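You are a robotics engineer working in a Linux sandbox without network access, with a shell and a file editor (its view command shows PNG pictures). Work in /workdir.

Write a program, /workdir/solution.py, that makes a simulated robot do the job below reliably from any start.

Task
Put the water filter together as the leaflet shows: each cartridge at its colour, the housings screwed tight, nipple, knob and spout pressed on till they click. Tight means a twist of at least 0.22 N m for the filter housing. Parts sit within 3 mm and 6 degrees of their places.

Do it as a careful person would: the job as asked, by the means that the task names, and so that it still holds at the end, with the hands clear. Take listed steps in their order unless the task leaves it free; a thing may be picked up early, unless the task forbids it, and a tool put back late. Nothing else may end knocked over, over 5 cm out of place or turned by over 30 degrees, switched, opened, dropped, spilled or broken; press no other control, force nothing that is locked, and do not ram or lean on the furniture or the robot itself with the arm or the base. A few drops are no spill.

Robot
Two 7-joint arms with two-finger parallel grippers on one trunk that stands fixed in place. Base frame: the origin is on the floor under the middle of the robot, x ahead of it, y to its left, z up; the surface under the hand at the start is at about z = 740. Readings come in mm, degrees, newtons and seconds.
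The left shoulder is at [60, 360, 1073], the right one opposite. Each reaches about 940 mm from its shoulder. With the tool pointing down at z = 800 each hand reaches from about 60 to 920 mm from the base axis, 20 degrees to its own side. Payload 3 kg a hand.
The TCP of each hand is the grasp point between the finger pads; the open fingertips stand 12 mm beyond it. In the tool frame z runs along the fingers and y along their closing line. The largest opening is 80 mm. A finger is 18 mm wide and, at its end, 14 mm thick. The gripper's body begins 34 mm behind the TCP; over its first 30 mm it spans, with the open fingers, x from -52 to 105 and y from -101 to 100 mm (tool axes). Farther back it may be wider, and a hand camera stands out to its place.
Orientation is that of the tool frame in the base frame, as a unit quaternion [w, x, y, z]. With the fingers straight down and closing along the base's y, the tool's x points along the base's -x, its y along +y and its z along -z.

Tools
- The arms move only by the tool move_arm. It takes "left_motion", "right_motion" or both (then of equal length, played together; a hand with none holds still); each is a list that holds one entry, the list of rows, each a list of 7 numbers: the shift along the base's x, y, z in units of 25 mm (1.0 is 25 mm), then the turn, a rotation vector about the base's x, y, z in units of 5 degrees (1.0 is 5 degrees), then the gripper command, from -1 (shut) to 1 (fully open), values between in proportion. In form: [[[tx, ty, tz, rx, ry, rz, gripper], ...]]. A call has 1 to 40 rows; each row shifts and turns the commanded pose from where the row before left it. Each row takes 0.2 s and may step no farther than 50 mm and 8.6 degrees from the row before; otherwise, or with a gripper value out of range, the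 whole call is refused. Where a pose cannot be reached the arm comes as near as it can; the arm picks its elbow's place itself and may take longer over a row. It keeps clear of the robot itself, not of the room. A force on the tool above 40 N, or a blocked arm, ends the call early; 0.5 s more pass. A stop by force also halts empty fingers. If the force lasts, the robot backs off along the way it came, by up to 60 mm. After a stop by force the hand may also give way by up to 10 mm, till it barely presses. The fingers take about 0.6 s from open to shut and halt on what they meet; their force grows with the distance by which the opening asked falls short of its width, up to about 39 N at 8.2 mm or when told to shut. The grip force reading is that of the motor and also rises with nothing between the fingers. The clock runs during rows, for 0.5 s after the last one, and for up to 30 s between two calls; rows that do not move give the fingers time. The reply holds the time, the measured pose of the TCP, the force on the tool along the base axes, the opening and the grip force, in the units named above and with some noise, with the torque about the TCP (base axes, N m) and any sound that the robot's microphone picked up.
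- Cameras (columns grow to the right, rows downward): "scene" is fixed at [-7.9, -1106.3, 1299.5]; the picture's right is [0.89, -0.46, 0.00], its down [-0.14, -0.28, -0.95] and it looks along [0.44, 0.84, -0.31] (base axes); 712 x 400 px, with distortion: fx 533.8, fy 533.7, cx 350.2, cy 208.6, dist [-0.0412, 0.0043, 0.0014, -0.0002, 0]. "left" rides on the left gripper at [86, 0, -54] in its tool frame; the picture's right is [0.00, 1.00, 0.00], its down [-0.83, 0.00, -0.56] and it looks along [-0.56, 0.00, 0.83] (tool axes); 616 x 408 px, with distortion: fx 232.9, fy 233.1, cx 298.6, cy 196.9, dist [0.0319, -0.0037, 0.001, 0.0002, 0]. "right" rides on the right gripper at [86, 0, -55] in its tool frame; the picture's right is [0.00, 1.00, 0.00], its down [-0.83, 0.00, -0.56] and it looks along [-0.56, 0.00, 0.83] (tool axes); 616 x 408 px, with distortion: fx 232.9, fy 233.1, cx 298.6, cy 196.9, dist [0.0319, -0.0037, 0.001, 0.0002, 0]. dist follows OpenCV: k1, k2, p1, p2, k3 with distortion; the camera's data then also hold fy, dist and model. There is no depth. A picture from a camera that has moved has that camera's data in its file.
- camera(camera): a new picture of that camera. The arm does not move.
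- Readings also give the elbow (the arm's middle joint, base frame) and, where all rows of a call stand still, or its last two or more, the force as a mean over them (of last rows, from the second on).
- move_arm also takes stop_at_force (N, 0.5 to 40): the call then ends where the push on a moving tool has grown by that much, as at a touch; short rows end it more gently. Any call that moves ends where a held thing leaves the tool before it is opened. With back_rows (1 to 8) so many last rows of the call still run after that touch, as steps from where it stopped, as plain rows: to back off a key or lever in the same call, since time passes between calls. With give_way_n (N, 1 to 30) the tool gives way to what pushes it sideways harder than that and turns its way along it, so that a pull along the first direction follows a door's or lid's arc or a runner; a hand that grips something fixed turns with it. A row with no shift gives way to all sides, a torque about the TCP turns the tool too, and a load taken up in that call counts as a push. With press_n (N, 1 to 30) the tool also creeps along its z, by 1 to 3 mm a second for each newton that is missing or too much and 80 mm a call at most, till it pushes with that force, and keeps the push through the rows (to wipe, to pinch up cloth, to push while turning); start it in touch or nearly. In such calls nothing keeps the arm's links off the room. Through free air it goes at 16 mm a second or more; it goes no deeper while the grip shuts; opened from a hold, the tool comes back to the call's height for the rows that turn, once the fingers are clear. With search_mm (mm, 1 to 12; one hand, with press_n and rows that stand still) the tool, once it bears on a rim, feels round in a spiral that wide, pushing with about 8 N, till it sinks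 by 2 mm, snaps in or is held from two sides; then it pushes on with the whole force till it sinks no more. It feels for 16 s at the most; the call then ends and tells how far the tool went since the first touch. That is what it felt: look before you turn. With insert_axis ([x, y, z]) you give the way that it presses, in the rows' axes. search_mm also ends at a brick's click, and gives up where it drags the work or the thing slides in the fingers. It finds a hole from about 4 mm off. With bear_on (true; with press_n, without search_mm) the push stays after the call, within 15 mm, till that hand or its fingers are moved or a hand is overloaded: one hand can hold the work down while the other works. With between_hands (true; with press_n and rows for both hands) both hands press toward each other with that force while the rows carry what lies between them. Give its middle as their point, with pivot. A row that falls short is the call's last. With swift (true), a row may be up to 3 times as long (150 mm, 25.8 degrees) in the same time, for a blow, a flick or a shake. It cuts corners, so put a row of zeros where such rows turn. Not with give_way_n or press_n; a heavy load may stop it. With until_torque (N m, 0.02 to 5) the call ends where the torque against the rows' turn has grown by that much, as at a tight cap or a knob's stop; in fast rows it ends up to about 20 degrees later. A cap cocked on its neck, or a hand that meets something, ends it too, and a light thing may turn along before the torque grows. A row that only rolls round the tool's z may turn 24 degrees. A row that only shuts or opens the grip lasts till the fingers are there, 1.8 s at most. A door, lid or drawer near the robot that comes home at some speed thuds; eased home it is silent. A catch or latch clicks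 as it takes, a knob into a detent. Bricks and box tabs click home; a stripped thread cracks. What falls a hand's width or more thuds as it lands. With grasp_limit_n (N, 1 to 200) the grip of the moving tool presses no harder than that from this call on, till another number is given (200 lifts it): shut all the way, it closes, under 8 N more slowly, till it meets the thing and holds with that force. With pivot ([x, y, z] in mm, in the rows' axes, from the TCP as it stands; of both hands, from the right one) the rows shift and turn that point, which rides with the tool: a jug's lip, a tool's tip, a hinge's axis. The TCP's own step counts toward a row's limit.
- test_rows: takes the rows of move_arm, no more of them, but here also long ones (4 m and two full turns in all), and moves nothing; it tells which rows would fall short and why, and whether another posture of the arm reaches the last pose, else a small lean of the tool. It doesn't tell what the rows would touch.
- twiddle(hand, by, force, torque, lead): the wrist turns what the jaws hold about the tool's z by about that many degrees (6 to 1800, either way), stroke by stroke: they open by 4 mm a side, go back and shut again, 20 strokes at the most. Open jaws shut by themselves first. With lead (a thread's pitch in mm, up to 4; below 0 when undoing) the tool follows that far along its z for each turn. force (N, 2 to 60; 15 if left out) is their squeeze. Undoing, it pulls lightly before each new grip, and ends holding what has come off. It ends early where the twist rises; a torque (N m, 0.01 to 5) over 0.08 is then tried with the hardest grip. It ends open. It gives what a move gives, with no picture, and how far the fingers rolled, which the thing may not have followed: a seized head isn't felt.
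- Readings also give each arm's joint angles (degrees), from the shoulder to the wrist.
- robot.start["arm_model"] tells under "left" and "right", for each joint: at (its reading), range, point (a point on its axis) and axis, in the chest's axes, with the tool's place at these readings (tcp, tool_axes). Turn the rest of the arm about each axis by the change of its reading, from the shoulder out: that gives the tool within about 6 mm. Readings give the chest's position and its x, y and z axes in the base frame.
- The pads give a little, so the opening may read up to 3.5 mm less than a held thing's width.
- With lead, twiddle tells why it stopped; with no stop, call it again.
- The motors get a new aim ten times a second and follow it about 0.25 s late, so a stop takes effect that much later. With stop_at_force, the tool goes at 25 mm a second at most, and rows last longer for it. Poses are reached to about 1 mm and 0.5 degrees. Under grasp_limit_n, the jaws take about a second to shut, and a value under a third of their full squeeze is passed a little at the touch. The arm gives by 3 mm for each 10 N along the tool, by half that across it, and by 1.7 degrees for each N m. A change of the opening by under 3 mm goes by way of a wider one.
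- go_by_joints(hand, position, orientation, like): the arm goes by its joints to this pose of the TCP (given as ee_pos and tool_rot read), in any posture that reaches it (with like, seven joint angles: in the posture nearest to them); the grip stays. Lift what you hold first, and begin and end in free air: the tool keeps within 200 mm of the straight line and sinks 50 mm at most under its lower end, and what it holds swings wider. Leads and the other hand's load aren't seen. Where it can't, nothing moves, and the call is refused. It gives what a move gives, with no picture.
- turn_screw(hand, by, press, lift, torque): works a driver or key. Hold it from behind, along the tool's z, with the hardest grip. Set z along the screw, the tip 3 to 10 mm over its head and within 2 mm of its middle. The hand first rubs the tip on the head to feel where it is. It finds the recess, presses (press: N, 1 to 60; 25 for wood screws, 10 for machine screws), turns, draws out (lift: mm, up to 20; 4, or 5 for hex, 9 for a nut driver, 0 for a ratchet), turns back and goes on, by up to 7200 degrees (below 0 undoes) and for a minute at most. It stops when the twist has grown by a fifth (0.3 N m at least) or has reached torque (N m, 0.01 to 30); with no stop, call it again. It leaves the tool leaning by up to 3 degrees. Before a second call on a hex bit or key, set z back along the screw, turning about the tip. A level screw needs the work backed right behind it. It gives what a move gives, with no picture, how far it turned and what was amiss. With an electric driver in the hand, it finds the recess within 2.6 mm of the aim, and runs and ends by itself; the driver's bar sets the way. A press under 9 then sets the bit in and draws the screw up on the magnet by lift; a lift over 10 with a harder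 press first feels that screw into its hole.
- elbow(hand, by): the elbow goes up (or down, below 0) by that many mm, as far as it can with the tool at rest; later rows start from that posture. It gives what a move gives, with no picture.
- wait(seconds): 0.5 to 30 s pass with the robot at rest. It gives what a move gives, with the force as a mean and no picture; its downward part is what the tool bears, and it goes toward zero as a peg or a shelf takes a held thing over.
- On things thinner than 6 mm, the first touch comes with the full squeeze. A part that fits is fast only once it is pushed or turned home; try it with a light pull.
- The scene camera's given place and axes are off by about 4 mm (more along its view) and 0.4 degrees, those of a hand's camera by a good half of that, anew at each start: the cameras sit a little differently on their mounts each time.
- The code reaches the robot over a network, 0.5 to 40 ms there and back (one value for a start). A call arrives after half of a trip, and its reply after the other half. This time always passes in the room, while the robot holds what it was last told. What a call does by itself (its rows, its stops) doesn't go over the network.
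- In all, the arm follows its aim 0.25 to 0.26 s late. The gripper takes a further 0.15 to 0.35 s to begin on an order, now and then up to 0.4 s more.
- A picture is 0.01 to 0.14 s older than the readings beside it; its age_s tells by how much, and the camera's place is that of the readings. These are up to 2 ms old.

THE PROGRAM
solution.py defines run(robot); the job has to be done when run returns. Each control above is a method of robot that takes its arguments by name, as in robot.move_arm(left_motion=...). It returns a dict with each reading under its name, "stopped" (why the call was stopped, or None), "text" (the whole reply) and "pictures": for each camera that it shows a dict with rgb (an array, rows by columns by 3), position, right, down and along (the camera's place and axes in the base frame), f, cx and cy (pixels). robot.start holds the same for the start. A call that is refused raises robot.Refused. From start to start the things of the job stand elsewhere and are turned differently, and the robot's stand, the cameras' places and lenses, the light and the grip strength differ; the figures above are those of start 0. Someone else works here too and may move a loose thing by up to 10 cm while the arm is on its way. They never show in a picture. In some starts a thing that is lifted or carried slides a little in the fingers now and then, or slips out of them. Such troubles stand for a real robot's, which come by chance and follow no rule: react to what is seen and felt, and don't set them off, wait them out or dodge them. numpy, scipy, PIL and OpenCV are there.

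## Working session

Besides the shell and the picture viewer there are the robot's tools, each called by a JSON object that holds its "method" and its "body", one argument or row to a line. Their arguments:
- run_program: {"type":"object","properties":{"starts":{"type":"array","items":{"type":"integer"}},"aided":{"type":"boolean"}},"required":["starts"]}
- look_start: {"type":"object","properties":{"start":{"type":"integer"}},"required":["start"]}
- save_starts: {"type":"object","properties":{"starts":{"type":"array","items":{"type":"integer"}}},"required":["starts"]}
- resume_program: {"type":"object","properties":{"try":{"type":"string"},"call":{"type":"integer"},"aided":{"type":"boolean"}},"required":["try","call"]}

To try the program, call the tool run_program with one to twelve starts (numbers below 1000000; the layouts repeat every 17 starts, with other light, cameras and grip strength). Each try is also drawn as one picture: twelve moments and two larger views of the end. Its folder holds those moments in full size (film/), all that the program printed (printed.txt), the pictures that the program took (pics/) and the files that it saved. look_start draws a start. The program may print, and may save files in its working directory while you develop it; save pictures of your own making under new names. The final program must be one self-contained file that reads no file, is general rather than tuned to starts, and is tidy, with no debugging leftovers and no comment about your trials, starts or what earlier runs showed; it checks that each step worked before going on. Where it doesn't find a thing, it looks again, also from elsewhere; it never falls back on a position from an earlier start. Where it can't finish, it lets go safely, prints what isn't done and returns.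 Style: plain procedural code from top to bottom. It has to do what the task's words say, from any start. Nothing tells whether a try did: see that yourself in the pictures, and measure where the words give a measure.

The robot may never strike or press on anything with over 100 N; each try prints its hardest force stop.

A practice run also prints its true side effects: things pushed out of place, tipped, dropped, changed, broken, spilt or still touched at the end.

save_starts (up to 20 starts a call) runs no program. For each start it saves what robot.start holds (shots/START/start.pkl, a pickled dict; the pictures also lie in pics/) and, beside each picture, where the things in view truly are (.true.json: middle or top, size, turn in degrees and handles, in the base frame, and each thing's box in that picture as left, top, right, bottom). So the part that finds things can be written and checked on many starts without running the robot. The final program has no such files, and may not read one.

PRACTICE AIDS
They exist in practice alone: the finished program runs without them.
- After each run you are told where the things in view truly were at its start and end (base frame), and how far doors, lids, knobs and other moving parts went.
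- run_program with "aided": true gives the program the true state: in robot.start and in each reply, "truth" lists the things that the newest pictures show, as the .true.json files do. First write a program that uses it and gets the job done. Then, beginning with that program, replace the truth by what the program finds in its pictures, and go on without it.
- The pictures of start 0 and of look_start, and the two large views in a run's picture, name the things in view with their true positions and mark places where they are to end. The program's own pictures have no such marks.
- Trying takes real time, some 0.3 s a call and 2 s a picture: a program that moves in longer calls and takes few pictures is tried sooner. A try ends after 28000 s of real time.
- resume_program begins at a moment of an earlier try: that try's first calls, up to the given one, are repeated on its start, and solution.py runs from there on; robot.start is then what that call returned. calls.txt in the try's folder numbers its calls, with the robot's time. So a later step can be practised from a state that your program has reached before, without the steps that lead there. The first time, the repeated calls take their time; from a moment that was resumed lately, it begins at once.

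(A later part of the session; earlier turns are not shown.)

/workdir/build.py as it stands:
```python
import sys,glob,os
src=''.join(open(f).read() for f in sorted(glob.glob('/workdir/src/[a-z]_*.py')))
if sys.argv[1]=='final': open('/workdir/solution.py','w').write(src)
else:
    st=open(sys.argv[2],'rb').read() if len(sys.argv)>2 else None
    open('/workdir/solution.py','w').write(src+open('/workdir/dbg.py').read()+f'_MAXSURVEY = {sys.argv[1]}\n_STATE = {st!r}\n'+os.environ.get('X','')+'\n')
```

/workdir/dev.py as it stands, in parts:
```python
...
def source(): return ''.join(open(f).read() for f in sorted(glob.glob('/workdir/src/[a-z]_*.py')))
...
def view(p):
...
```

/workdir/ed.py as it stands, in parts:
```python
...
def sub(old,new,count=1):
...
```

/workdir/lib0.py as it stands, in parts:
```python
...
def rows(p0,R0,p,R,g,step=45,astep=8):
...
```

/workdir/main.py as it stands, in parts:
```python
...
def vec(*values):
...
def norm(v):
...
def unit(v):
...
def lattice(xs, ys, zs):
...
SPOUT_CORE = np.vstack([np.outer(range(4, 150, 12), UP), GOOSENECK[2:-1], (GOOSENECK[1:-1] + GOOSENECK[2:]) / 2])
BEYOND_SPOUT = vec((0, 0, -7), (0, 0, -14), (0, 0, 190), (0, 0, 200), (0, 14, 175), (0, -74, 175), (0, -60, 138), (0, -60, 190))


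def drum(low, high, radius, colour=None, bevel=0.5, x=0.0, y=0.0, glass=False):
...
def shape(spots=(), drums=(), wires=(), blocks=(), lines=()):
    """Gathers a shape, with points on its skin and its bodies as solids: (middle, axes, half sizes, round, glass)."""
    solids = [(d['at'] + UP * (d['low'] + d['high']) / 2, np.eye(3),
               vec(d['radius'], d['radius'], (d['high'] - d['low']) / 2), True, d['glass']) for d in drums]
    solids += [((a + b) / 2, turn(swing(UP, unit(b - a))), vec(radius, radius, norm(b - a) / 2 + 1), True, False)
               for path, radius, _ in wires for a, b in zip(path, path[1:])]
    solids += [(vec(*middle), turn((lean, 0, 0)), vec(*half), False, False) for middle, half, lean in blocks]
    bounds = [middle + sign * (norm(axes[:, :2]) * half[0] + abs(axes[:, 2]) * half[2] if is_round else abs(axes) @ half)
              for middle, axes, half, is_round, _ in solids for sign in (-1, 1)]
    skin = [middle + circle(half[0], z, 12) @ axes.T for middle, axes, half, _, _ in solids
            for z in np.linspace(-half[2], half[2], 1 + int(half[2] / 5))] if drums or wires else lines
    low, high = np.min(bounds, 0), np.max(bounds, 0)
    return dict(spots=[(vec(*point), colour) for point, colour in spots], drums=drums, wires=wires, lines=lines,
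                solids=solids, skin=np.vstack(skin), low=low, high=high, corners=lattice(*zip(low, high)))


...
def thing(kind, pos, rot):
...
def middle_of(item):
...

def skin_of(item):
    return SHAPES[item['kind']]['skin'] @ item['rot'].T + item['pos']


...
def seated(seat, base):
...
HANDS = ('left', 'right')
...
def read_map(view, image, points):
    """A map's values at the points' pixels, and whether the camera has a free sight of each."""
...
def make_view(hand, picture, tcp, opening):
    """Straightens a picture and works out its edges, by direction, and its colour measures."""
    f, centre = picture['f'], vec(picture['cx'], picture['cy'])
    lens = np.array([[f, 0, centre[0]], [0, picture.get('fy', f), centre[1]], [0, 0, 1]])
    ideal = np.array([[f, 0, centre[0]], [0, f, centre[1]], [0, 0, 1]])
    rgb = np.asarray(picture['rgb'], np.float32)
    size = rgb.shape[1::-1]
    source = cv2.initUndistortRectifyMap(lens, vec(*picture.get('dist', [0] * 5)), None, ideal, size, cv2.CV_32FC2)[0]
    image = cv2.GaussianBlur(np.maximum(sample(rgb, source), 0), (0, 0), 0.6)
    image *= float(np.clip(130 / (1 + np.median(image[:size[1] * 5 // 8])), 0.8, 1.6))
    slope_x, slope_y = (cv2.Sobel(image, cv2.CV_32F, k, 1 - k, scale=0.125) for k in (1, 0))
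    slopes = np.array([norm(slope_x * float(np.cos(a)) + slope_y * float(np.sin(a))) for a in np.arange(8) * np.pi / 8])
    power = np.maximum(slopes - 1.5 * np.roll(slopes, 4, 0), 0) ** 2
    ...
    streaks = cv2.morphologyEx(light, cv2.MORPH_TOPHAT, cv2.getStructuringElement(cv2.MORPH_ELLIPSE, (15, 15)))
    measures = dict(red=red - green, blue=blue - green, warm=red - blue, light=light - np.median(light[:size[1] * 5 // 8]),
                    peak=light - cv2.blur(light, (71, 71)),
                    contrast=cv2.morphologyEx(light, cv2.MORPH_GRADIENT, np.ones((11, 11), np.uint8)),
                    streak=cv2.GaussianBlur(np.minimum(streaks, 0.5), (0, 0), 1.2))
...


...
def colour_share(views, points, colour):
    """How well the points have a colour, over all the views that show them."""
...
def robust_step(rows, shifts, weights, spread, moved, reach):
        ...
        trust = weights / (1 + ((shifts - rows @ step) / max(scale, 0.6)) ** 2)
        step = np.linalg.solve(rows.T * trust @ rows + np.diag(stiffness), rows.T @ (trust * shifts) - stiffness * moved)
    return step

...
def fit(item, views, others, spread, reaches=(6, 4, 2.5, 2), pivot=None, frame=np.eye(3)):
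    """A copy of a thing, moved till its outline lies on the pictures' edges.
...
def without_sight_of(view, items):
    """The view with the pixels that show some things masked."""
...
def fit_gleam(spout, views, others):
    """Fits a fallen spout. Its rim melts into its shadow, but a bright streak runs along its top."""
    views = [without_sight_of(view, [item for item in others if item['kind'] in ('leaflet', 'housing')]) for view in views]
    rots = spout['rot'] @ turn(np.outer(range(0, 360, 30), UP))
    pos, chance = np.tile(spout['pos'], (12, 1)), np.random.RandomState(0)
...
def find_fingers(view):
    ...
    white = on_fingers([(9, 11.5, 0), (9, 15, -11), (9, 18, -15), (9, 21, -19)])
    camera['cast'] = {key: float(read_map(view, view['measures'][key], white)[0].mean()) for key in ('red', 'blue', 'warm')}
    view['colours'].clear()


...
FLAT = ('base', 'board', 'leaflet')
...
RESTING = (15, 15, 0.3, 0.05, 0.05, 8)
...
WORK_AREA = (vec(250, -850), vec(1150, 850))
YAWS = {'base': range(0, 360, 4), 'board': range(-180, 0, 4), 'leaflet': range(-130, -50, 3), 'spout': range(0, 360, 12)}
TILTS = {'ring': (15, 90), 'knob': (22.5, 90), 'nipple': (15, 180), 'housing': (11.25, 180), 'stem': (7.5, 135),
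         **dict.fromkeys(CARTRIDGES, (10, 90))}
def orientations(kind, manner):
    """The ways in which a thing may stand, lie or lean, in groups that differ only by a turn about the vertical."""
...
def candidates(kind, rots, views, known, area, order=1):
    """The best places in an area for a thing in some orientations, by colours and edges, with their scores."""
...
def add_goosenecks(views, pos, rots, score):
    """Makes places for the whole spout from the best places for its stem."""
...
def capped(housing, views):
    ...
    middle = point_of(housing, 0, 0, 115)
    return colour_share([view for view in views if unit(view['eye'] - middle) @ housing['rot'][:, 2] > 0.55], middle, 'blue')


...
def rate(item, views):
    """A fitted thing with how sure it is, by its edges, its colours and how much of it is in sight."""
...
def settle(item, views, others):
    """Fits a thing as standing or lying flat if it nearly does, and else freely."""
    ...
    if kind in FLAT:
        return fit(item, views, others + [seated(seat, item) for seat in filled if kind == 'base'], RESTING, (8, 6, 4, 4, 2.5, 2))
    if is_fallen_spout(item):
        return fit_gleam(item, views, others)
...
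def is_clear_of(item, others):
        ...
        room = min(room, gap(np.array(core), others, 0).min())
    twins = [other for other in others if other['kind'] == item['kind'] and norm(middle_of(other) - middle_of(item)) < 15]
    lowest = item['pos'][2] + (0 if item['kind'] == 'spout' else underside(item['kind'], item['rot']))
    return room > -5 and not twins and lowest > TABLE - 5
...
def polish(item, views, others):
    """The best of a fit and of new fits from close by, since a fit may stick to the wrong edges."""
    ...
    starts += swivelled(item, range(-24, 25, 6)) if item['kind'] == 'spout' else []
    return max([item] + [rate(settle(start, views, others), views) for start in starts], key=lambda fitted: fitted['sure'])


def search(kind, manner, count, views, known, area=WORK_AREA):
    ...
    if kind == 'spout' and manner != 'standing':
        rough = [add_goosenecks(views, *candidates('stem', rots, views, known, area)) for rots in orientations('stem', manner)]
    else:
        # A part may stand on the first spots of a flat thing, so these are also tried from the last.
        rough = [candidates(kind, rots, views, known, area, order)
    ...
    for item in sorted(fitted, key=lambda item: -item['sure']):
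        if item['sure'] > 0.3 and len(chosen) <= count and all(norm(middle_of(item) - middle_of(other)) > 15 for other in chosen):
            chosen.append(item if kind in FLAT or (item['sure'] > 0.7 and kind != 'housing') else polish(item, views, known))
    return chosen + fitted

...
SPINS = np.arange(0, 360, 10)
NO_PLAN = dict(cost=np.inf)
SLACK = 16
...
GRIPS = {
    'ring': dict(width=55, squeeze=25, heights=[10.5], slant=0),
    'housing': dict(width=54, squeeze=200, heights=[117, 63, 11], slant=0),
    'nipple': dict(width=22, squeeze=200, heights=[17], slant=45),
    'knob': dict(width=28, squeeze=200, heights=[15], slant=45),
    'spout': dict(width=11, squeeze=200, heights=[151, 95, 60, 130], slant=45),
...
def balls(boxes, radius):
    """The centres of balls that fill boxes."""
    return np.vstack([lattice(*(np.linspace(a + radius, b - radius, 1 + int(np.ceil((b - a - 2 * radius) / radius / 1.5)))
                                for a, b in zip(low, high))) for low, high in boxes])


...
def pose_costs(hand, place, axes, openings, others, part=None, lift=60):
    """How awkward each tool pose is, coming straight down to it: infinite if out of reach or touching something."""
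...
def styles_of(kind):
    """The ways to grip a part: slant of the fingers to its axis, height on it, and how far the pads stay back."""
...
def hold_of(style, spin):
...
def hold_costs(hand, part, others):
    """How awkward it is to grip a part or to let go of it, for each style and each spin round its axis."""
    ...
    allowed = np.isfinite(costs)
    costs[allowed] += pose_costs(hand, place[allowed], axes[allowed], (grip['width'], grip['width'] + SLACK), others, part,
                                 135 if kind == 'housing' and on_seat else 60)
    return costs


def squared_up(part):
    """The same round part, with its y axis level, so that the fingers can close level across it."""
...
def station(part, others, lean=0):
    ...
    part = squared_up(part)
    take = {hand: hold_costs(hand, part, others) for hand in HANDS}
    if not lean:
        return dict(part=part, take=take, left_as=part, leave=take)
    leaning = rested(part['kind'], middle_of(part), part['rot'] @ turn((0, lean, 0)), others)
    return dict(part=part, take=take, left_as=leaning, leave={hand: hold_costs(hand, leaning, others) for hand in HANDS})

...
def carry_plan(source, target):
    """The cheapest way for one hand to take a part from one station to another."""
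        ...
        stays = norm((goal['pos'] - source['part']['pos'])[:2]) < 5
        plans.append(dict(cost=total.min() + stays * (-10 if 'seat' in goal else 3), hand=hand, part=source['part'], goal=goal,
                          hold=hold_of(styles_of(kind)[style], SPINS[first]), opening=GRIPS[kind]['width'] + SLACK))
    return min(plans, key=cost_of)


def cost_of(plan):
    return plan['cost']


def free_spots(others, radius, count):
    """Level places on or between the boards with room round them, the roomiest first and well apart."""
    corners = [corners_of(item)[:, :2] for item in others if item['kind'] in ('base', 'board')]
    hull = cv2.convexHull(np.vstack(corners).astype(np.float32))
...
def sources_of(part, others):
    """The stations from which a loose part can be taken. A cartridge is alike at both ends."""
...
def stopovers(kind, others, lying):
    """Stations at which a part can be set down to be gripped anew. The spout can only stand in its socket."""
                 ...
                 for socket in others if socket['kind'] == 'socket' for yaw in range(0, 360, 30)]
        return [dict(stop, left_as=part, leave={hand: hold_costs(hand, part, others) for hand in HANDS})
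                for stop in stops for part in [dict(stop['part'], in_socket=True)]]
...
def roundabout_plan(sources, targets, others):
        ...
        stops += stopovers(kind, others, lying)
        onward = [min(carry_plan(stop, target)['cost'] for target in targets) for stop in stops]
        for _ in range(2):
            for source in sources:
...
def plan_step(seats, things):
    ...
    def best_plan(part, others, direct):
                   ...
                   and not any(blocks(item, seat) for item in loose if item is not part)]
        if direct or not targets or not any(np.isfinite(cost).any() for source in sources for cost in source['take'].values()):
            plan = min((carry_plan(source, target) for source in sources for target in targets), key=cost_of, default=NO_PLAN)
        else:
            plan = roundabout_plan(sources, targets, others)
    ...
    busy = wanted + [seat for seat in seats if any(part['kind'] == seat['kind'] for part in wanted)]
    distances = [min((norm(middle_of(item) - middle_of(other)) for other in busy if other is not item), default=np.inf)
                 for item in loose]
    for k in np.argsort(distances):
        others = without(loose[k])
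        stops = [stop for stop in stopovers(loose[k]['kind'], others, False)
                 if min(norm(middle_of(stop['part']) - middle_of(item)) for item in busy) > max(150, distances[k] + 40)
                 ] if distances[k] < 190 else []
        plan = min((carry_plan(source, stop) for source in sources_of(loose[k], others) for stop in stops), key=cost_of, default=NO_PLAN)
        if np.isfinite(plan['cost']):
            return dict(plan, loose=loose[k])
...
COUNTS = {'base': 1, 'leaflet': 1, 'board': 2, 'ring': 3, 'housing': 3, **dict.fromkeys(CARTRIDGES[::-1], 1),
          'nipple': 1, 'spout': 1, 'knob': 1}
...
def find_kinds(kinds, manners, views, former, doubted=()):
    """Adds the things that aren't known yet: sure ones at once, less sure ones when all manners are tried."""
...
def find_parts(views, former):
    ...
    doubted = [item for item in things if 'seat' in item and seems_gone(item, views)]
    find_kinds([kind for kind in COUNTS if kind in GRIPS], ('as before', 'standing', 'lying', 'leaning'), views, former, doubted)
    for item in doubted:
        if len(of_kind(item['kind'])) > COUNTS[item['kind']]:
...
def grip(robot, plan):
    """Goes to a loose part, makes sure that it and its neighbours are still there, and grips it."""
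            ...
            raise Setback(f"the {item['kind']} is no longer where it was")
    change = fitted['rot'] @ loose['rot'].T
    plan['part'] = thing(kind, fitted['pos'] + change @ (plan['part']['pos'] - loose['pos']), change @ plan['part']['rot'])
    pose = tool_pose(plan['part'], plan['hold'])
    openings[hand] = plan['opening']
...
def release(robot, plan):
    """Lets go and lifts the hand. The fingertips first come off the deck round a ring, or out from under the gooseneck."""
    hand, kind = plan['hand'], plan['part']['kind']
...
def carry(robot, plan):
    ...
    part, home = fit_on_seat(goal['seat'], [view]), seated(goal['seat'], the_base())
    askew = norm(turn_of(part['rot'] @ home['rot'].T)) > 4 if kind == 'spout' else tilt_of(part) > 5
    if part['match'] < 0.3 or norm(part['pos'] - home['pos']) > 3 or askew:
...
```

```bash
cd /workdir && grep -l Traceback runs/01[4-9]_*/log.txt runs/02*/log.txt | while read f; do echo $f; tail -4 $f | cut -c1-160; done; cat > e2.py <<'E'
from ed import *
sub('''BEYOND_SPOUT = vec((0, 0, -7), (0, 0, -14), (0, 0, 190), (0, 0, 200), (0, 14, 175), (0, -74, 175), (0, -60, 138), (0, -60, 190))
''','''BEYOND_SPOUT = vec((0, 0, -7), (0, 0, -14), (0, 0, 190), (0, 0, 200),
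                   (0, 14, 175), (0, -74, 175), (0, -60, 138), (0, -60, 190))
''')
sub('''    bounds = [middle + sign * (norm(axes[:, :2]) * half[0] + abs(axes[:, 2]) * half[2] if is_round else abs(axes) @ half)
              for middle, axes, half, is_round, _ in solids for sign in (-1, 1)]
''','''    bounds = []
    for middle, axes, half, is_round, _ in solids:
        extent = norm(axes[:, :2]) * half[0] + abs(axes[:, 2]) * half[2] if is_round else abs(axes) @ half
        bounds += [middle - extent, middle + extent]
''')
sub('''    measures = dict(red=red - green, blue=blue - green, warm=red - blue, light=light - np.median(light[:size[1] * 5 // 8]),
''','''    measures = dict(red=red - green, blue=blue - green, warm=red - blue,
                    light=light - np.median(light[:size[1] * 5 // 8]),
''')
sub('''        step = np.linalg.solve(rows.T * trust @ rows + np.diag(stiffness), rows.T @ (trust * shifts) - stiffness * moved)
''','''        pull = rows.T @ (trust * shifts) - stiffness * moved
        step = np.linalg.solve(rows.T * trust @ rows + np.diag(stiffness), pull)
''')
sub('''    views = [without_sight_of(view, [item for item in others if item['kind'] in ('leaflet', 'housing')]) for view in views]
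''','''    streaky = [item for item in others if item['kind'] in ('leaflet', 'housing')]
    views = [without_sight_of(view, streaky) for view in views]
''')
sub('''    camera['cast'] = {key: float(read_map(view, view['measures'][key], white)[0].mean()) for key in ('red', 'blue', 'warm')}
''','''    camera['cast'] = {key: float(read_map(view, view['measures'][key], white)[0].mean())
                      for key in ('red', 'blue', 'warm')}
''')
sub(''''leaflet': range(-130, -50, 3), 'spout': range(0, 360, 12)}''',''''leaflet': range(-130, -50, 3),
        'spout': range(0, 360, 12)}''')
sub('''    return colour_share([view for view in views if unit(view['eye'] - middle) @ housing['rot'][:, 2] > 0.55], middle, 'blue')
''','''    facing = [view for view in views if unit(view['eye'] - middle) @ housing['rot'][:, 2] > 0.55]
    return colour_share(facing, middle, 'blue')
''')
sub('''        return fit(item, views, others + [seated(seat, item) for seat in filled if kind == 'base'], RESTING, (8, 6, 4, 4, 2.5, 2))
''','''        riders = [seated(seat, item) for seat in filled if kind == 'base']
        return fit(item, views, others + riders, RESTING, (8, 6, 4, 4, 2.5, 2))
''')
sub('''    twins = [other for other in others if other['kind'] == item['kind'] and norm(middle_of(other) - middle_of(item)) < 15]
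''','''    twins = [other for other in others if other['kind'] == item['kind'] and apart(item, other) < 15]
''')
sub('''def skin_of(item):''','''def apart(item, other):
    return norm(middle_of(item) - middle_of(other))


def skin_of(item):''')
sub('''    return max([item] + [rate(settle(start, views, others), views) for start in starts], key=lambda fitted: fitted['sure'])
''','''    fits = [item] + [rate(settle(start, views, others), views) for start in starts]
    return max(fits, key=lambda fitted: fitted['sure'])
''')
sub('''        rough = [add_goosenecks(views, *candidates('stem', rots, views, known, area)) for rots in orientations('stem', manner)]
''','''        rough = [add_goosenecks(views, *candidates('stem', rots, views, known, area))
                 for rots in orientations('stem', manner)]
''')
sub('''        if item['sure'] > 0.3 and len(chosen) <= count and all(norm(middle_of(item) - middle_of(other)) > 15 for other in chosen):
            chosen.append(item if kind in FLAT or (item['sure'] > 0.7 and kind != 'housing') else polish(item, views, known))
''','''        if item['sure'] > 0.3 and len(chosen) <= count and all(apart(item, other) > 15 for other in chosen):
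            plain = kind in FLAT or (item['sure'] > 0.7 and kind != 'housing')
            chosen.append(item if plain else polish(item, views, known))
''')
sub('''    return np.vstack([lattice(*(np.linspace(a + radius, b - radius, 1 + int(np.ceil((b - a - 2 * radius) / radius / 1.5)))
                                for a, b in zip(low, high))) for low, high in boxes])
''','''    def spread(low, high):
        return np.linspace(low + radius, high - radius, 1 + int(np.ceil((high - low - 2 * radius) / radius / 1.5)))

    return np.vstack([lattice(*map(spread, low, high)) for low, high in boxes])
''')
sub('''    costs[allowed] += pose_costs(hand, place[allowed], axes[allowed], (grip['width'], grip['width'] + SLACK), others, part,
                                 135 if kind == 'housing' and on_seat else 60)
''','''    costs[allowed] += pose_costs(hand, place[allowed], axes[allowed], (grip['width'], grip['width'] + SLACK),
                                 others, part, 135 if kind == 'housing' and on_seat else 60)
''')
sub('''    take = {hand: hold_costs(hand, part, others) for hand in HANDS}
''','''    take = costs_by_hand(part, others)
''')
sub('''leave={hand: hold_costs(hand, leaning, others) for hand in HANDS})''','''leave=costs_by_hand(leaning, others))''')
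sub('''leave={hand: hold_costs(hand, part, others) for hand in HANDS})''','''leave=costs_by_hand(part, others))''')
sub('''def squared_up(part):''','''def costs_by_hand(part, others):
    return {hand: hold_costs(hand, part, others) for hand in HANDS}


def squared_up(part):''')
sub('''        plans.append(dict(cost=total.min() + stays * (-10 if 'seat' in goal else 3), hand=hand, part=source['part'], goal=goal,
                          hold=hold_of(styles_of(kind)[style], SPINS[first]), opening=GRIPS[kind]['width'] + SLACK))
''','''        plans.append(dict(cost=total.min() + stays * (-10 if 'seat' in goal else 3), hand=hand,
                          part=source['part'], goal=goal, opening=GRIPS[kind]['width'] + SLACK,
                          hold=hold_of(styles_of(kind)[style], SPINS[first])))
''')
sub('''def cost_of(plan):
    return plan['cost']
''','''def cost_of(plan):
    return plan['cost']


def cheapest_carry(sources, targets):
    return min((carry_plan(source, target) for source in sources for target in targets), key=cost_of, default=NO_PLAN)
''')
sub('''        if direct or not targets or not any(np.isfinite(cost).any() for source in sources for cost in source['take'].values()):
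            plan = min((carry_plan(source, target) for source in sources for target in targets), key=cost_of, default=NO_PLAN)
''','''        can_take = any(np.isfinite(cost).any() for source in sources for cost in source['take'].values())
        if direct or not targets or not can_take:
            plan = cheapest_carry(sources, targets)
''')
sub('''        plan = min((carry_plan(source, stop) for source in sources_of(loose[k], others) for stop in stops), key=cost_of, default=NO_PLAN)
''','''        plan = cheapest_carry(sources_of(loose[k], others), stops)
''')
sub('''    distances = [min((norm(middle_of(item) - middle_of(other)) for other in busy if other is not item), default=np.inf)
                 for item in loose]
''','''    distances = [min((apart(item, other) for other in busy if other is not item), default=np.inf) for item in loose]
''')
sub('''        stops = [stop for stop in stopovers(loose[k]['kind'], others, False)
                 if min(norm(middle_of(stop['part']) - middle_of(item)) for item in busy) > max(150, distances[k] + 40)
                 ] if distances[k] < 190 else []
''','''        stops = stopovers(loose[k]['kind'], others, False) if distances[k] < 190 else []
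        least = max(150, distances[k] + 40)
        stops = [stop for stop in stops if all(apart(stop['part'], item) > least for item in busy)]
''')
sub('''        onward = [min(carry_plan(stop, target)['cost'] for target in targets) for stop in stops]
''','''        onward = [cheapest_carry([stop], targets)['cost'] for stop in stops]
''')
sub('''    find_kinds([kind for kind in COUNTS if kind in GRIPS], ('as before', 'standing', 'lying', 'leaning'), views, former, doubted)
''','''    kinds = [kind for kind in COUNTS if kind in GRIPS]
    find_kinds(kinds, ('as before', 'standing', 'lying', 'leaning'), views, former, doubted)
''')
sub('''    change = fitted['rot'] @ loose['rot'].T
    plan['part'] = thing(kind, fitted['pos'] + change @ (plan['part']['pos'] - loose['pos']), change @ plan['part']['rot'])
''','''    change, offset = fitted['rot'] @ loose['rot'].T, plan['part']['pos'] - loose['pos']
    plan['part'] = thing(kind, fitted['pos'] + change @ offset, change @ plan['part']['rot'])
''')
sub('''    """Lets go and lifts the hand. The fingertips first come off the deck round a ring, or out from under the gooseneck."""''',
'''    """Lets go and lifts the hand. The fingers first leave the deck round a ring, or come from under the gooseneck."""''')
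sub("@ home['rot'].T)) > 4 if kind","@ home['rot'].T)) > 3.5 if kind")
E
python3 e2.py && awk 'length>120 {print FILENAME":"FNR": "$0}' src/*.py; python3 unused.py
```

```text
runs/014_start10/log.txt
    if _count[0] > _MAXSURVEY: raise SystemError('too many surveys')
                               ^^^^^^^^^^^^^^^^^^^^^^^^^^^^^^^^^^^^^
SystemError: too many surveys

runs/014_start6/log.txt
    if _count[0] > _MAXSURVEY: raise SystemError('too many surveys')
                               ^^^^^^^^^^^^^^^^^^^^^^^^^^^^^^^^^^^^^
SystemError: too many surveys

runs/015_start4/log.txt
    if _count[0] > _MAXSURVEY: raise SystemError('too many surveys')
                               ^^^^^^^^^^^^^^^^^^^^^^^^^^^^^^^^^^^^^
SystemError: too many surveys

runs/017_start36/log.txt
    if _count[0] > _MAXSURVEY: raise SystemError('too many surveys')
                               ^^^^^^^^^^^^^^^^^^^^^^^^^^^^^^^^^^^^^
SystemError: too many surveys

runs/017_start41/log.txt
    if _count[0] > _MAXSURVEY: raise SystemError('too many surveys')
                               ^^^^^^^^^^^^^^^^^^^^^^^^^^^^^^^^^^^^^
SystemError: too many surveys

undefined set()
```

```bash
cd /workdir && python3 build.py final && python3 -c "import solution" && grep -c "" solution.py && grep -n "truth\|open(\|pickle\|_log" solution.py
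```

```text
1797
```

{"method": "run_program", "body": {
  "starts": [100,101,102,103,104,105,106,107,108,109],
  "aided": false
}}

```text
start 100: the program ran to its end; ended at 763 s after 324 calls; force stops 0; side effects: none; picture: runs/023_start100/film.png
truly, at the start (base frame, mm): filter base middle [717.0, 44.0, 771.0], turned -99.0 degrees; sealing ring middle [598.0, 445.0, 758.0], turned -94.0 degrees; sediment cartridge middle [685.0, 233.0, 800.0], turned 145.0 degrees; sealing ring middle [592.0, 357.0, 758.0], turned -94.0 degrees; carbon cartridge middle [784.0, 417.0, 800.0], turned 43.0 degrees; sealing ring middle [585.0, 270.0, 758.0], turned -94.0 degrees; ceramic cartridge middle [699.0, 377.0, 800.0], turned -130.0 degrees; filter housing middle [797.0, -183.0, 811.0], turned -89.0 degrees; filter housing middle [798.0, -271.0, 811.0], turned -89.0 degrees; filter housing middle [791.0, -389.0, 811.0], turned 22.0 degrees; hose nipple middle [596.0, -114.0, 762.0], turned -159.0 degrees; flow knob middle [553.0, -220.0, 756.0], turned -152.0 degrees; swivel spout middle [649.0, -353.0, 838.0], turned -89.0 degrees; parts board middle [713.0, -272.0, 757.0], turned -89.0 degrees; parts board middle [677.0, 351.0, 753.0], turned -94.0 degrees
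truly, at the end (base frame, mm): filter base middle [717.0, 43.0, 771.0], turned -99.0 degrees; sealing ring middle [742.0, 40.0, 774.0], turned -96.0 degrees; sediment cartridge middle [756.0, 125.0, 838.0], turned 144.0 degrees; sealing ring middle [757.0, 126.0, 774.0], turned -76.0 degrees; carbon cartridge middle [742.0, 39.0, 838.0], turned 10.0 degrees; sealing ring middle [728.0, -48.0, 774.0], turned -99.0 degrees; ceramic cartridge middle [728.0, -47.0, 838.0], turned -132.0 degrees; filter housing middle [742.0, 39.0, 840.0], turned -104.0 degrees; filter housing middle [728.0, -47.0, 840.0], turned -101.0 degrees; filter housing middle [756.0, 125.0, 840.0], turned 10.0 degrees; hose nipple middle [690.0, 154.0, 794.0], turned 159.0 degrees; flow knob middle [666.0, 6.0, 783.0], turned 19.0 degrees; swivel spout middle [628.0, -52.0, 863.0], turned -98.0 degrees
The water filter is put together.

start 101: the program ran to its end; ended at 714 s after 285 calls; force stops 0; side effects: none; picture: runs/023_start101/film.png
truly, at the start (base frame, mm): filter base middle [682.0, 90.0, 771.0], turned -171.0 degrees; sealing ring middle [618.0, 564.0, 758.0], turned -91.0 degrees; sediment cartridge middle [674.0, 295.0, 792.0], turned 61.0 degrees; sealing ring middle [616.0, 476.0, 758.0], turned -91.0 degrees; carbon cartridge middle [716.0, 599.0, 800.0], turned -170.0 degrees; sealing ring middle [615.0, 388.0, 758.0], turned -91.0 degrees; ceramic cartridge middle [681.0, 480.0, 800.0], turned -84.0 degrees; filter housing middle [765.0, -76.0, 811.0], turned 130.0 degrees; filter housing middle [763.0, -167.0, 811.0], turned 17.0 degrees; filter housing middle [755.0, -261.0, 811.0], turned -156.0 degrees; hose nipple middle [625.0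, -58.0, 770.0], turned -172.0 degrees; flow knob middle [542.0, -130.0, 751.0], turned 48.0 degrees; swivel spout middle [643.0, -245.0, 838.0], turned -90.0 degrees; parts board middle [708.0, -165.0, 757.0], turned -90.0 degrees; parts board middle [701.0, 475.0, 753.0], turned -91.0 degrees
truly, at the end (base frame, mm): filter base middle [681.0, 89.0, 771.0], turned -171.0 degrees; sealing ring middle [686.0, 63.0, 774.0], turned -92.0 degrees; sediment cartridge middle [771.0, 77.0, 838.0], turned 56.0 degrees; sealing ring middle [771.0, 77.0, 774.0], turned -120.0 degrees; carbon cartridge middle [685.0, 63.0, 838.0], turned -170.0 degrees; sealing ring middle [600.0, 50.0, 774.0], turned -93.0 degrees; ceramic cartridge middle [600.0, 50.0, 838.0], turned -86.0 degrees; filter housing middle [599.0, 50.0, 840.0], turned 119.0 degrees; filter housing middle [771.0, 77.0, 840.0], turned 2.0 degrees; filter housing middle [685.0, 63.0, 840.0], turned -166.0 degrees; hose nipple middle [778.0, 149.0, 794.0], turned -76.0 degrees; flow knob middle [630.0, 125.0, 783.0], turned -22.0 degrees; swivel spout middle [564.0, 144.0, 863.0], turned -171.0 degrees
The water filter is put together.

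start 102: the program ran to its end; ended at 719 s after 319 calls; force stops 0; side effects: none; picture: runs/023_start102/film.png
truly, at the start (base frame, mm): filter base middle [530.0, 54.0, 771.0], turned 75.0 degrees; sealing ring middle [500.0, 473.0, 758.0], turned -87.0 degrees; sediment cartridge middle [589.0, 289.0, 800.0], turned 31.0 degrees; sealing ring middle [504.0, 385.0, 758.0], turned -87.0 degrees; carbon cartridge middle [574.0, 499.0, 800.0], turned 18.0 degrees; sealing ring middle [508.0, 297.0, 758.0], turned -87.0 degrees; ceramic cartridge middle [679.0, 455.0, 800.0], turned -85.0 degrees; filter housing middle [712.0, -168.0, 811.0], turned -56.0 degrees; filter housing middle [711.0, -286.0, 811.0], turned 159.0 degrees; filter housing middle [655.0, -416.0, 803.0], turned -82.0 degrees; hose nipple middle [566.0, -160.0, 770.0], turned -121.0 degrees; flow knob middle [568.0, -235.0, 759.0], turned 38.0 degrees; swivel spout middle [534.0, -335.0, 838.0], turned -90.0 degrees; parts board middle [589.0, 389.0, 753.0], turned -87.0 degrees; parts board middle [599.0, -255.0, 757.0], turned -90.0 degrees
truly, at the end (base frame, mm): filter base middle [530.0, 54.0, 771.0], turned 75.0 degrees; sealing ring middle [527.0, 144.0, 774.0], turned -77.0 degrees; sediment cartridge middle [482.0, -24.0, 838.0], turned 30.0 degrees; sealing ring middle [481.0, -24.0, 774.0], turned -92.0 degrees; carbon cartridge middle [505.0, 60.0, 838.0], turned 126.0 degrees; sealing ring middle [505.0, 59.0, 774.0], turned -106.0 degrees; ceramic cartridge middle [528.0, 144.0, 838.0], turned -85.0 degrees; filter housing middle [505.0, 60.0, 840.0], turned -62.0 degrees; filter housing middle [482.0, -23.0, 840.0], turned 150.0 degrees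; filter housing middle [528.0, 144.0, 840.0], turned -86.0 degrees; hose nipple middle [545.0, -59.0, 794.0], turned 168.0 degrees; flow knob middle [584.0, 85.0, 783.0], turned -19.0 degrees; swivel spout middle [628.0, 139.0, 863.0], turned 75.0 degrees
Looking again: a move was stopped: stopped in row 15 (left hand): the held thing left the tool; the commanded pose is now the measured one
The water filter is put together.

start 103: the program ran to its end; ended at 854 s after 373 calls; force stops 0; side effects: none; picture: runs/023_start103/film.png
truly, at the start (base frame, mm): filter base middle [661.0, 45.0, 771.0], turned 0.0 degrees; sealing ring middle [621.0, 497.0, 758.0], turned -100.0 degrees; sediment cartridge middle [677.0, 325.0, 800.0], turned 0.0 degrees; sealing ring middle [606.0, 411.0, 758.0], turned -100.0 degrees; carbon cartridge middle [804.0, 593.0, 757.0], turned -15.0 degrees; sealing ring middle [591.0, 324.0, 758.0], turned -100.0 degrees; ceramic cartridge middle [722.0, 432.0, 800.0], turned -103.0 degrees; filter housing middle [863.0, -57.0, 767.0], turned 154.0 degrees; filter housing middle [717.0, -205.0, 811.0], turned 57.0 degrees; filter housing middle [754.0, -318.0, 811.0], turned -117.0 degrees; hose nipple middle [627.0, -112.0, 770.0], turned 80.0 degrees; flow knob middle [535.0, -122.0, 754.0], turned 85.0 degrees; swivel spout middle [619.0, -300.0, 838.0], turned -99.0 degrees; parts board middle [696.0, -231.0, 757.0], turned -99.0 degrees; parts board middle [689.0, 396.0, 753.0], turned -100.0 degrees
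truly, at the end (base frame, mm): filter base middle [660.0, 45.0, 771.0], turned 0.0 degrees; sediment cartridge middle [573.0, 71.0, 838.0], turned -2.0 degrees; sealing ring middle [747.0, 70.0, 774.0], turned -101.0 degrees; carbon cartridge middle [661.0, 71.0, 838.0], turned -57.0 degrees; sealing ring middle [661.0, 72.0, 774.0], turned -100.0 degrees; ceramic cartridge middle [748.0, 71.0, 838.0], turned -105.0 degrees; filter housing middle [747.0, 71.0, 840.0], turned 43.0 degrees; filter housing middle [573.0, 72.0, 840.0], turned 47.0 degrees; filter housing middle [660.0, 71.0, 840.0], turned -124.0 degrees; hose nipple middle [555.0, 2.0, 794.0], turned 55.0 degrees; flow knob middle [705.0, 1.0, 783.0], turned 160.0 degrees; swivel spout middle [768.0, -27.0, 863.0], turned -1.0 degrees
The water filter is put together.

start 104: the program ran to its end; ended at 788 s after 325 calls; force stops 0; side effects: none; picture: runs/023_start104/film.png
truly, at the start (base frame, mm): filter base middle [697.0, 87.0, 771.0], turned 141.0 degrees; sealing ring middle [610.0, 503.0, 758.0], turned -88.0 degrees; sediment cartridge middle [726.0, 224.0, 757.0], turned 150.0 degrees; sealing ring middle [613.0, 415.0, 758.0], turned -88.0 degrees; carbon cartridge middle [727.0, 610.0, 757.0], turned -173.0 degrees; sealing ring middle [615.0, 327.0, 758.0], turned -88.0 degrees; ceramic cartridge middle [706.0, 459.0, 800.0], turned -16.0 degrees; filter housing middle [824.0, -131.0, 811.0], turned 97.0 degrees; filter housing middle [766.0, -211.0, 811.0], turned 165.0 degrees; filter housing middle [773.0, -300.0, 811.0], turned -172.0 degrees; hose nipple middle [598.0, -132.0, 770.0], turned -132.0 degrees; flow knob middle [536.0, -164.0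, 751.0], turned 154.0 degrees; swivel spout middle [643.0, -295.0, 838.0], turned -90.0 degrees; parts board middle [708.0, -215.0, 757.0], turned -90.0 degrees; parts board middle [698.0, 417.0, 753.0], turned -88.0 degrees
truly, at the end (base frame, mm): filter base middle [697.0, 86.0, 771.0], turned 141.0 degrees; sealing ring middle [614.0, 121.0, 774.0], turned -93.0 degrees; sediment cartridge middle [748.0, 12.0, 838.0], turned 73.0 degrees; sealing ring middle [748.0, 11.0, 774.0], turned -63.0 degrees; carbon cartridge middle [681.0, 67.0, 838.0], turned -142.0 degrees; sealing ring middle [681.0, 65.0, 774.0], turned -91.0 degrees; ceramic cartridge middle [614.0, 121.0, 838.0], turned -12.0 degrees; filter housing middle [748.0, 11.0, 840.0], turned -25.0 degrees; filter housing middle [613.0, 121.0, 840.0], turned 153.0 degrees; filter housing middle [681.0, 66.0, 840.0], turned 175.0 degrees; hose nipple middle [806.0, 54.0, 794.0], turned -148.0 degrees; flow knob middle [690.0, 149.0, 783.0], turned -144.0 degrees; swivel spout middle [659.0, 211.0, 863.0], turned 140.0 degrees
Looking again: the hand touched something on its way to the knob
The water filter is put together.

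start 105: the program ran to its end; ended at 739 s after 324 calls; force stops 0; side effects: none; picture: runs/023_start105/film.png
truly, at the start (base frame, mm): filter base middle [509.0, 114.0, 771.0], turned 170.0 degrees; sealing ring middle [465.0, 467.0, 758.0], turned -88.0 degrees; sediment cartridge middle [596.0, 296.0, 800.0], turned -88.0 degrees; sealing ring middle [468.0, 379.0, 758.0], turned -88.0 degrees; carbon cartridge middle [620.0, 482.0, 800.0], turned -134.0 degrees; sealing ring middle [471.0, 291.0, 758.0], turned -88.0 degrees; ceramic cartridge middle [554.0, 353.0, 800.0], turned 97.0 degrees; filter housing middle [624.0, -164.0, 811.0], turned -16.0 degrees; filter housing middle [620.0, -282.0, 811.0], turned 46.0 degrees; filter housing middle [758.0, -475.0, 767.0], turned -135.0 degrees; hose nipple middle [472.0, -179.0, 770.0], turned 60.0 degrees; flow knob middle [519.0, -296.0, 759.0], turned -54.0 degrees; swivel spout middle [492.0, -369.0, 838.0], turned -91.0 degrees; parts board middle [553.0, 382.0, 753.0], turned -88.0 degrees; parts board middle [558.0, -289.0, 757.0], turned -91.0 degrees
truly, at the end (base frame, mm): filter base middle [509.0, 114.0, 771.0], turned 170.0 degrees; sealing ring middle [503.0, 89.0, 774.0], turned -57.0 degrees; sediment cartridge middle [589.0, 72.0, 838.0], turned -116.0 degrees; sealing ring middle [418.0, 104.0, 774.0], turned -89.0 degrees; carbon cartridge middle [504.0, 88.0, 838.0], turned -133.0 degrees; sealing ring middle [590.0, 72.0, 774.0], turned -83.0 degrees; ceramic cartridge middle [419.0, 103.0, 838.0], turned 101.0 degrees; filter housing middle [590.0, 73.0, 840.0], turned -26.0 degrees; filter housing middle [418.0, 104.0, 840.0], turned 44.0 degrees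; filter housing middle [504.0, 88.0, 840.0], turned -109.0 degrees; hose nipple middle [620.0, 138.0, 794.0], turned 44.0 degrees; flow knob middle [472.0, 165.0, 783.0], turned -74.0 degrees; swivel spout middle [416.0, 204.0, 863.0], turned 169.0 degrees
The water filter is put together.

start 106: the program ran to its end; ended at 810 s after 339 calls; force stops 0; side effects: none; picture: runs/023_start106/film.png
truly, at the start (base frame, mm): filter base middle [649.0, 162.0, 771.0], turned -85.0 degrees; sealing ring middle [523.0, 553.0, 758.0], turned -90.0 degrees; sediment cartridge middle [629.0, 396.0, 800.0], turned -124.0 degrees; sealing ring middle [523.0, 465.0, 758.0], turned -90.0 degrees; carbon cartridge middle [701.0, 621.0, 792.0], turned -146.0 degrees; sealing ring middle [523.0, 377.0, 758.0], turned -90.0 degrees; ceramic cartridge middle [692.0, 549.0, 800.0], turned -140.0 degrees; filter housing middle [724.0, -113.0, 811.0], turned -114.0 degrees; filter housing middle [834.0, -216.0, 768.0], turned 98.0 degrees; filter housing middle [688.0, -422.0, 767.0], turned 169.0 degrees; hose nipple middle [660.0, -32.0, 762.0], turned 28.0 degrees; flow knob middle [595.0, -173.0, 759.0], turned 174.0 degrees; swivel spout middle [537.0, -279.0, 838.0], turned -91.0 degrees; parts board middle [604.0, -201.0, 757.0], turned -91.0 degrees; parts board middle [608.0, 465.0, 753.0], turned -90.0 degrees
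truly, at the end (base frame, mm): filter base middle [647.0, 162.0, 771.0], turned -85.0 degrees; sealing ring middle [679.0, 77.0, 774.0], turned -93.0 degrees; sediment cartridge middle [666.0, 250.0, 838.0], turned -124.0 degrees; sealing ring middle [673.0, 163.0, 774.0], turned -86.0 degrees; carbon cartridge middle [673.0, 164.0, 838.0], turned -143.0 degrees; sealing ring middle [667.0, 251.0, 774.0], turned -82.0 degrees; ceramic cartridge middle [679.0, 77.0, 838.0], turned -143.0 degrees; filter housing middle [680.0, 77.0, 840.0], turned -123.0 degrees; filter housing middle [666.0, 250.0, 840.0], turned 8.0 degrees; filter housing middle [673.0, 164.0, 840.0], turned 96.0 degrees; hose nipple middle [595.0, 263.0, 794.0], turned -53.0 degrees; flow knob middle [607.0, 113.0, 783.0], turned -114.0 degrees; swivel spout middle [584.0, 48.0, 863.0], turned -86.0 degrees
The water filter is put together.

start 107: the program ran to its end; ended at 763 s after 324 calls; force stops 0; side effects: none; picture: runs/023_start107/film.png
truly, at the start (base frame, mm): filter base middle [538.0, -12.0, 771.0], turned -96.0 degrees; sealing ring middle [494.0, 411.0, 758.0], turned -91.0 degrees; sediment cartridge middle [697.0, 70.0, 792.0], turned 2.0 degrees; sealing ring middle [493.0, 323.0, 758.0], turned -91.0 degrees; carbon cartridge middle [582.0, 444.0, 800.0], turned -179.0 degrees; sealing ring middle [492.0, 235.0, 758.0], turned -91.0 degrees; ceramic cartridge middle [593.0, 354.0, 800.0], turned 162.0 degrees; filter housing middle [714.0, -210.0, 811.0], turned -160.0 degrees; filter housing middle [707.0, -302.0, 811.0], turned 81.0 degrees; filter housing middle [671.0, -522.0, 767.0], turned -88.0 degrees; hose nipple middle [572.0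, -286.0, 770.0], turned -61.0 degrees; flow knob middle [456.0, -320.0, 759.0], turned 120.0 degrees; swivel spout middle [536.0, -400.0, 838.0], turned -86.0 degrees; parts board middle [595.0, -316.0, 757.0], turned -86.0 degrees; parts board middle [578.0, 321.0, 753.0], turned -91.0 degrees; leaflet middle [924.0, 25.0, 873.0], turned -94.0 degrees
truly, at the end (base frame, mm): filter base middle [539.0, -11.0, 771.0], turned -97.0 degrees; sealing ring middle [575.0, 72.0, 774.0], turned -130.0 degrees; sediment cartridge middle [575.0, 72.0, 838.0], turned 1.0 degrees; sealing ring middle [554.0, -100.0, 774.0], turned -89.0 degrees; carbon cartridge middle [564.0, -14.0, 838.0], turned 176.0 degrees; sealing ring middle [565.0, -14.0, 774.0], turned -96.0 degrees; ceramic cartridge middle [554.0, -100.0, 838.0], turned 156.0 degrees; filter housing middle [565.0, -14.0, 840.0], turned -172.0 degrees; filter housing middle [554.0, -100.0, 840.0], turned 66.0 degrees; filter housing middle [575.0, 72.0, 840.0], turned 127.0 degrees; hose nipple middle [508.0, 99.0, 794.0], turned -40.0 degrees; flow knob middle [490.0, -50.0, 783.0], turned -176.0 degrees; swivel spout middle [454.0, -109.0, 863.0], turned -97.0 degrees
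Looking again: the housing is no longer where it was
The water filter is put together.

start 108: the program ran to its end; ended at 775 s after 324 calls; force stops 0; side effects: none; picture: runs/023_start108/film.png
truly, at the start (base frame, mm): filter base middle [663.0, 82.0, 771.0], turned 80.0 degrees; sealing ring middle [527.0, 539.0, 758.0], turned -95.0 degrees; sediment cartridge middle [488.0, 160.0, 792.0], turned 168.0 degrees; sealing ring middle [519.0, 452.0, 758.0], turned -95.0 degrees; carbon cartridge middle [683.0, 554.0, 800.0], turned -136.0 degrees; sealing ring middle [512.0, 364.0, 758.0], turned -95.0 degrees; ceramic cartridge middle [614.0, 447.0, 800.0], turned 23.0 degrees; filter housing middle [693.0, -127.0, 811.0], turned -90.0 degrees; filter housing middle [682.0, -248.0, 811.0], turned 1.0 degrees; filter housing middle [530.0, -401.0, 803.0], turned 41.0 degrees; hose nipple middle [478.0, -87.0, 770.0], turned 116.0 degrees; flow knob middle [465.0, -256.0, 759.0], turned 116.0 degrees; swivel spout middle [543.0, -295.0, 838.0], turned -90.0 degrees; parts board middle [608.0, -215.0, 757.0], turned -90.0 degrees; parts board middle [604.0, 445.0, 753.0], turned -95.0 degrees
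truly, at the end (base frame, mm): filter base middle [662.0, 82.0, 771.0], turned 80.0 degrees; sealing ring middle [621.0, 2.0, 774.0], turned -92.0 degrees; sediment cartridge middle [622.0, 1.0, 838.0], turned 170.0 degrees; sealing ring middle [652.0, 171.0, 774.0], turned -107.0 degrees; carbon cartridge middle [637.0, 86.0, 838.0], turned -139.0 degrees; sealing ring middle [637.0, 86.0, 774.0], turned -88.0 degrees; ceramic cartridge middle [652.0, 171.0, 838.0], turned 21.0 degrees; filter housing middle [621.0, 1.0, 840.0], turned -105.0 degrees; filter housing middle [637.0, 86.0, 840.0], turned 4.0 degrees; filter housing middle [652.0, 172.0, 840.0], turned 35.0 degrees; hose nipple middle [687.0, -30.0, 794.0], turned 100.0 degrees; flow knob middle [713.0, 118.0, 783.0], turned 1.0 degrees; swivel spout middle [752.0, 173.0, 863.0], turned 76.0 degrees
Looking again: the housing did not come up
The water filter is put together.

start 109: the program ran to its end; ended at 858 s after 364 calls; force stops 0; side effects: none; picture: runs/023_start109/film.png
truly, at the start (base frame, mm): filter base middle [571.0, 80.0, 771.0], turned -1.0 degrees; sealing ring middle [510.0, 457.0, 758.0], turned -89.0 degrees; sediment cartridge middle [617.0, 319.0, 800.0], turned -86.0 degrees; sealing ring middle [512.0, 369.0, 758.0], turned -89.0 degrees; carbon cartridge middle [524.0, 579.0, 792.0], turned -116.0 degrees; sealing ring middle [514.0, 281.0, 758.0], turned -89.0 degrees; ceramic cartridge middle [609.0, 380.0, 800.0], turned -6.0 degrees; filter housing middle [691.0, -119.0, 767.0], turned -3.0 degrees; filter housing middle [664.0, -281.0, 811.0], turned 81.0 degrees; filter housing middle [712.0, -551.0, 767.0], turned -2.0 degrees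; hose nipple middle [526.0, -234.0, 770.0], turned -173.0 degrees; flow knob middle [603.0, -278.0, 759.0], turned 46.0 degrees; swivel spout middle [525.0, -381.0, 838.0], turned -97.0 degrees; parts board middle [597.0, 371.0, 753.0], turned -89.0 degrees; parts board middle [599.0, -309.0, 757.0], turned -97.0 degrees; leaflet middle [911.0, 41.0, 873.0], turned -90.0 degrees
truly, at the end (base frame, mm): filter base middle [572.0, 81.0, 771.0], turned -2.0 degrees; sealing ring middle [573.0, 108.0, 774.0], turned -79.0 degrees; sediment cartridge middle [487.0, 110.0, 838.0], turned -78.0 degrees; sealing ring middle [487.0, 110.0, 774.0], turned -91.0 degrees; carbon cartridge middle [573.0, 107.0, 838.0], turned -119.0 degrees; sealing ring middle [661.0, 105.0, 774.0], turned -94.0 degrees; ceramic cartridge middle [660.0, 104.0, 838.0], turned -10.0 degrees; filter housing middle [660.0, 104.0, 840.0], turned -2.0 degrees; filter housing middle [573.0, 107.0, 840.0], turned 72.0 degrees; filter housing middle [486.0, 110.0, 840.0], turned 23.0 degrees; hose nipple middle [466.0, 41.0, 794.0], turned -157.0 degrees; flow knob middle [616.0, 36.0, 783.0], turned -67.0 degrees; swivel spout middle [679.0, 5.0, 863.0], turned 0.0 degrees
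Looking again: the spout does not look right on its seat
Looking again: the spout is no longer where it was
The water filter is put together.
```

```bash
cd /workdir; ls runs/023_start103 runs/023_start103/film; ls runs/023_start103/pics | wc -l; head -c 900 runs/023_start103/calls.txt; echo; grep -n -i "twiddle" runs/023_start103/calls.txt | cut -c1-500
```

```text
runs/023_start103:
calls.txt
film
film.png
pics
printed.txt
solution.py

runs/023_start103/film:
00_0s.png
01_55s.png
02_82s.png
03_112s.png
04_142s.png
05_178s.png
06_210s.png
07_265s.png
08_376s.png
09_532s.png
10_692s.png
11_854s.png
156
1 3.6 s move_arm
2 7.5 s move_arm
3 10.6 s move_arm
4 10.7 s camera
5 10.8 s camera
6 12.7 s move_arm
7 12.7 s camera
8 12.8 s camera
9 15.2 s move_arm
10 15.2 s camera
11 15.3 s camera
12 17.2 s move_arm
13 17.2 s camera
14 17.3 s camera
15 49.8 s move_arm
16 54.0 s move_arm
17 54.0 s camera
18 55.1 s move_arm
19 57.6 s move_arm
20 58.6 s move_arm
21 60.2 s move_arm
22 62.5 s move_arm
23 66.5 s move_arm
24 66.5 s camera
25 68.3 s move_arm
26 69.0 s move_arm
27 69.8 s move_arm
28 70.5 s move_arm
29 75.1 s move_arm
30 76.0 s move_arm
31 77.0 s move_arm
32 78.9 s move_arm
33 78.9 s camera
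34 82.3 s move_arm
35 82.3 s camera
36 83.3 s move_arm
37 85.8 s move_arm
38 86.8 s move_arm
39 87.5 s move_arm
40 89.1 s move_arm
41 91.5 s move_arm
42 95.4 s move_arm
43 95.4 s camera
44 97.1 s move_arm
45 100.3 s move_arm
46 103.9 s move_arm
47 104.8 s move_arm
48 106.3 s move_arm
49 108.3 s move_arm
5
177:177 375.8 s twiddle
204:204 473.5 s twiddle
267:267 657.1 s twiddle
```

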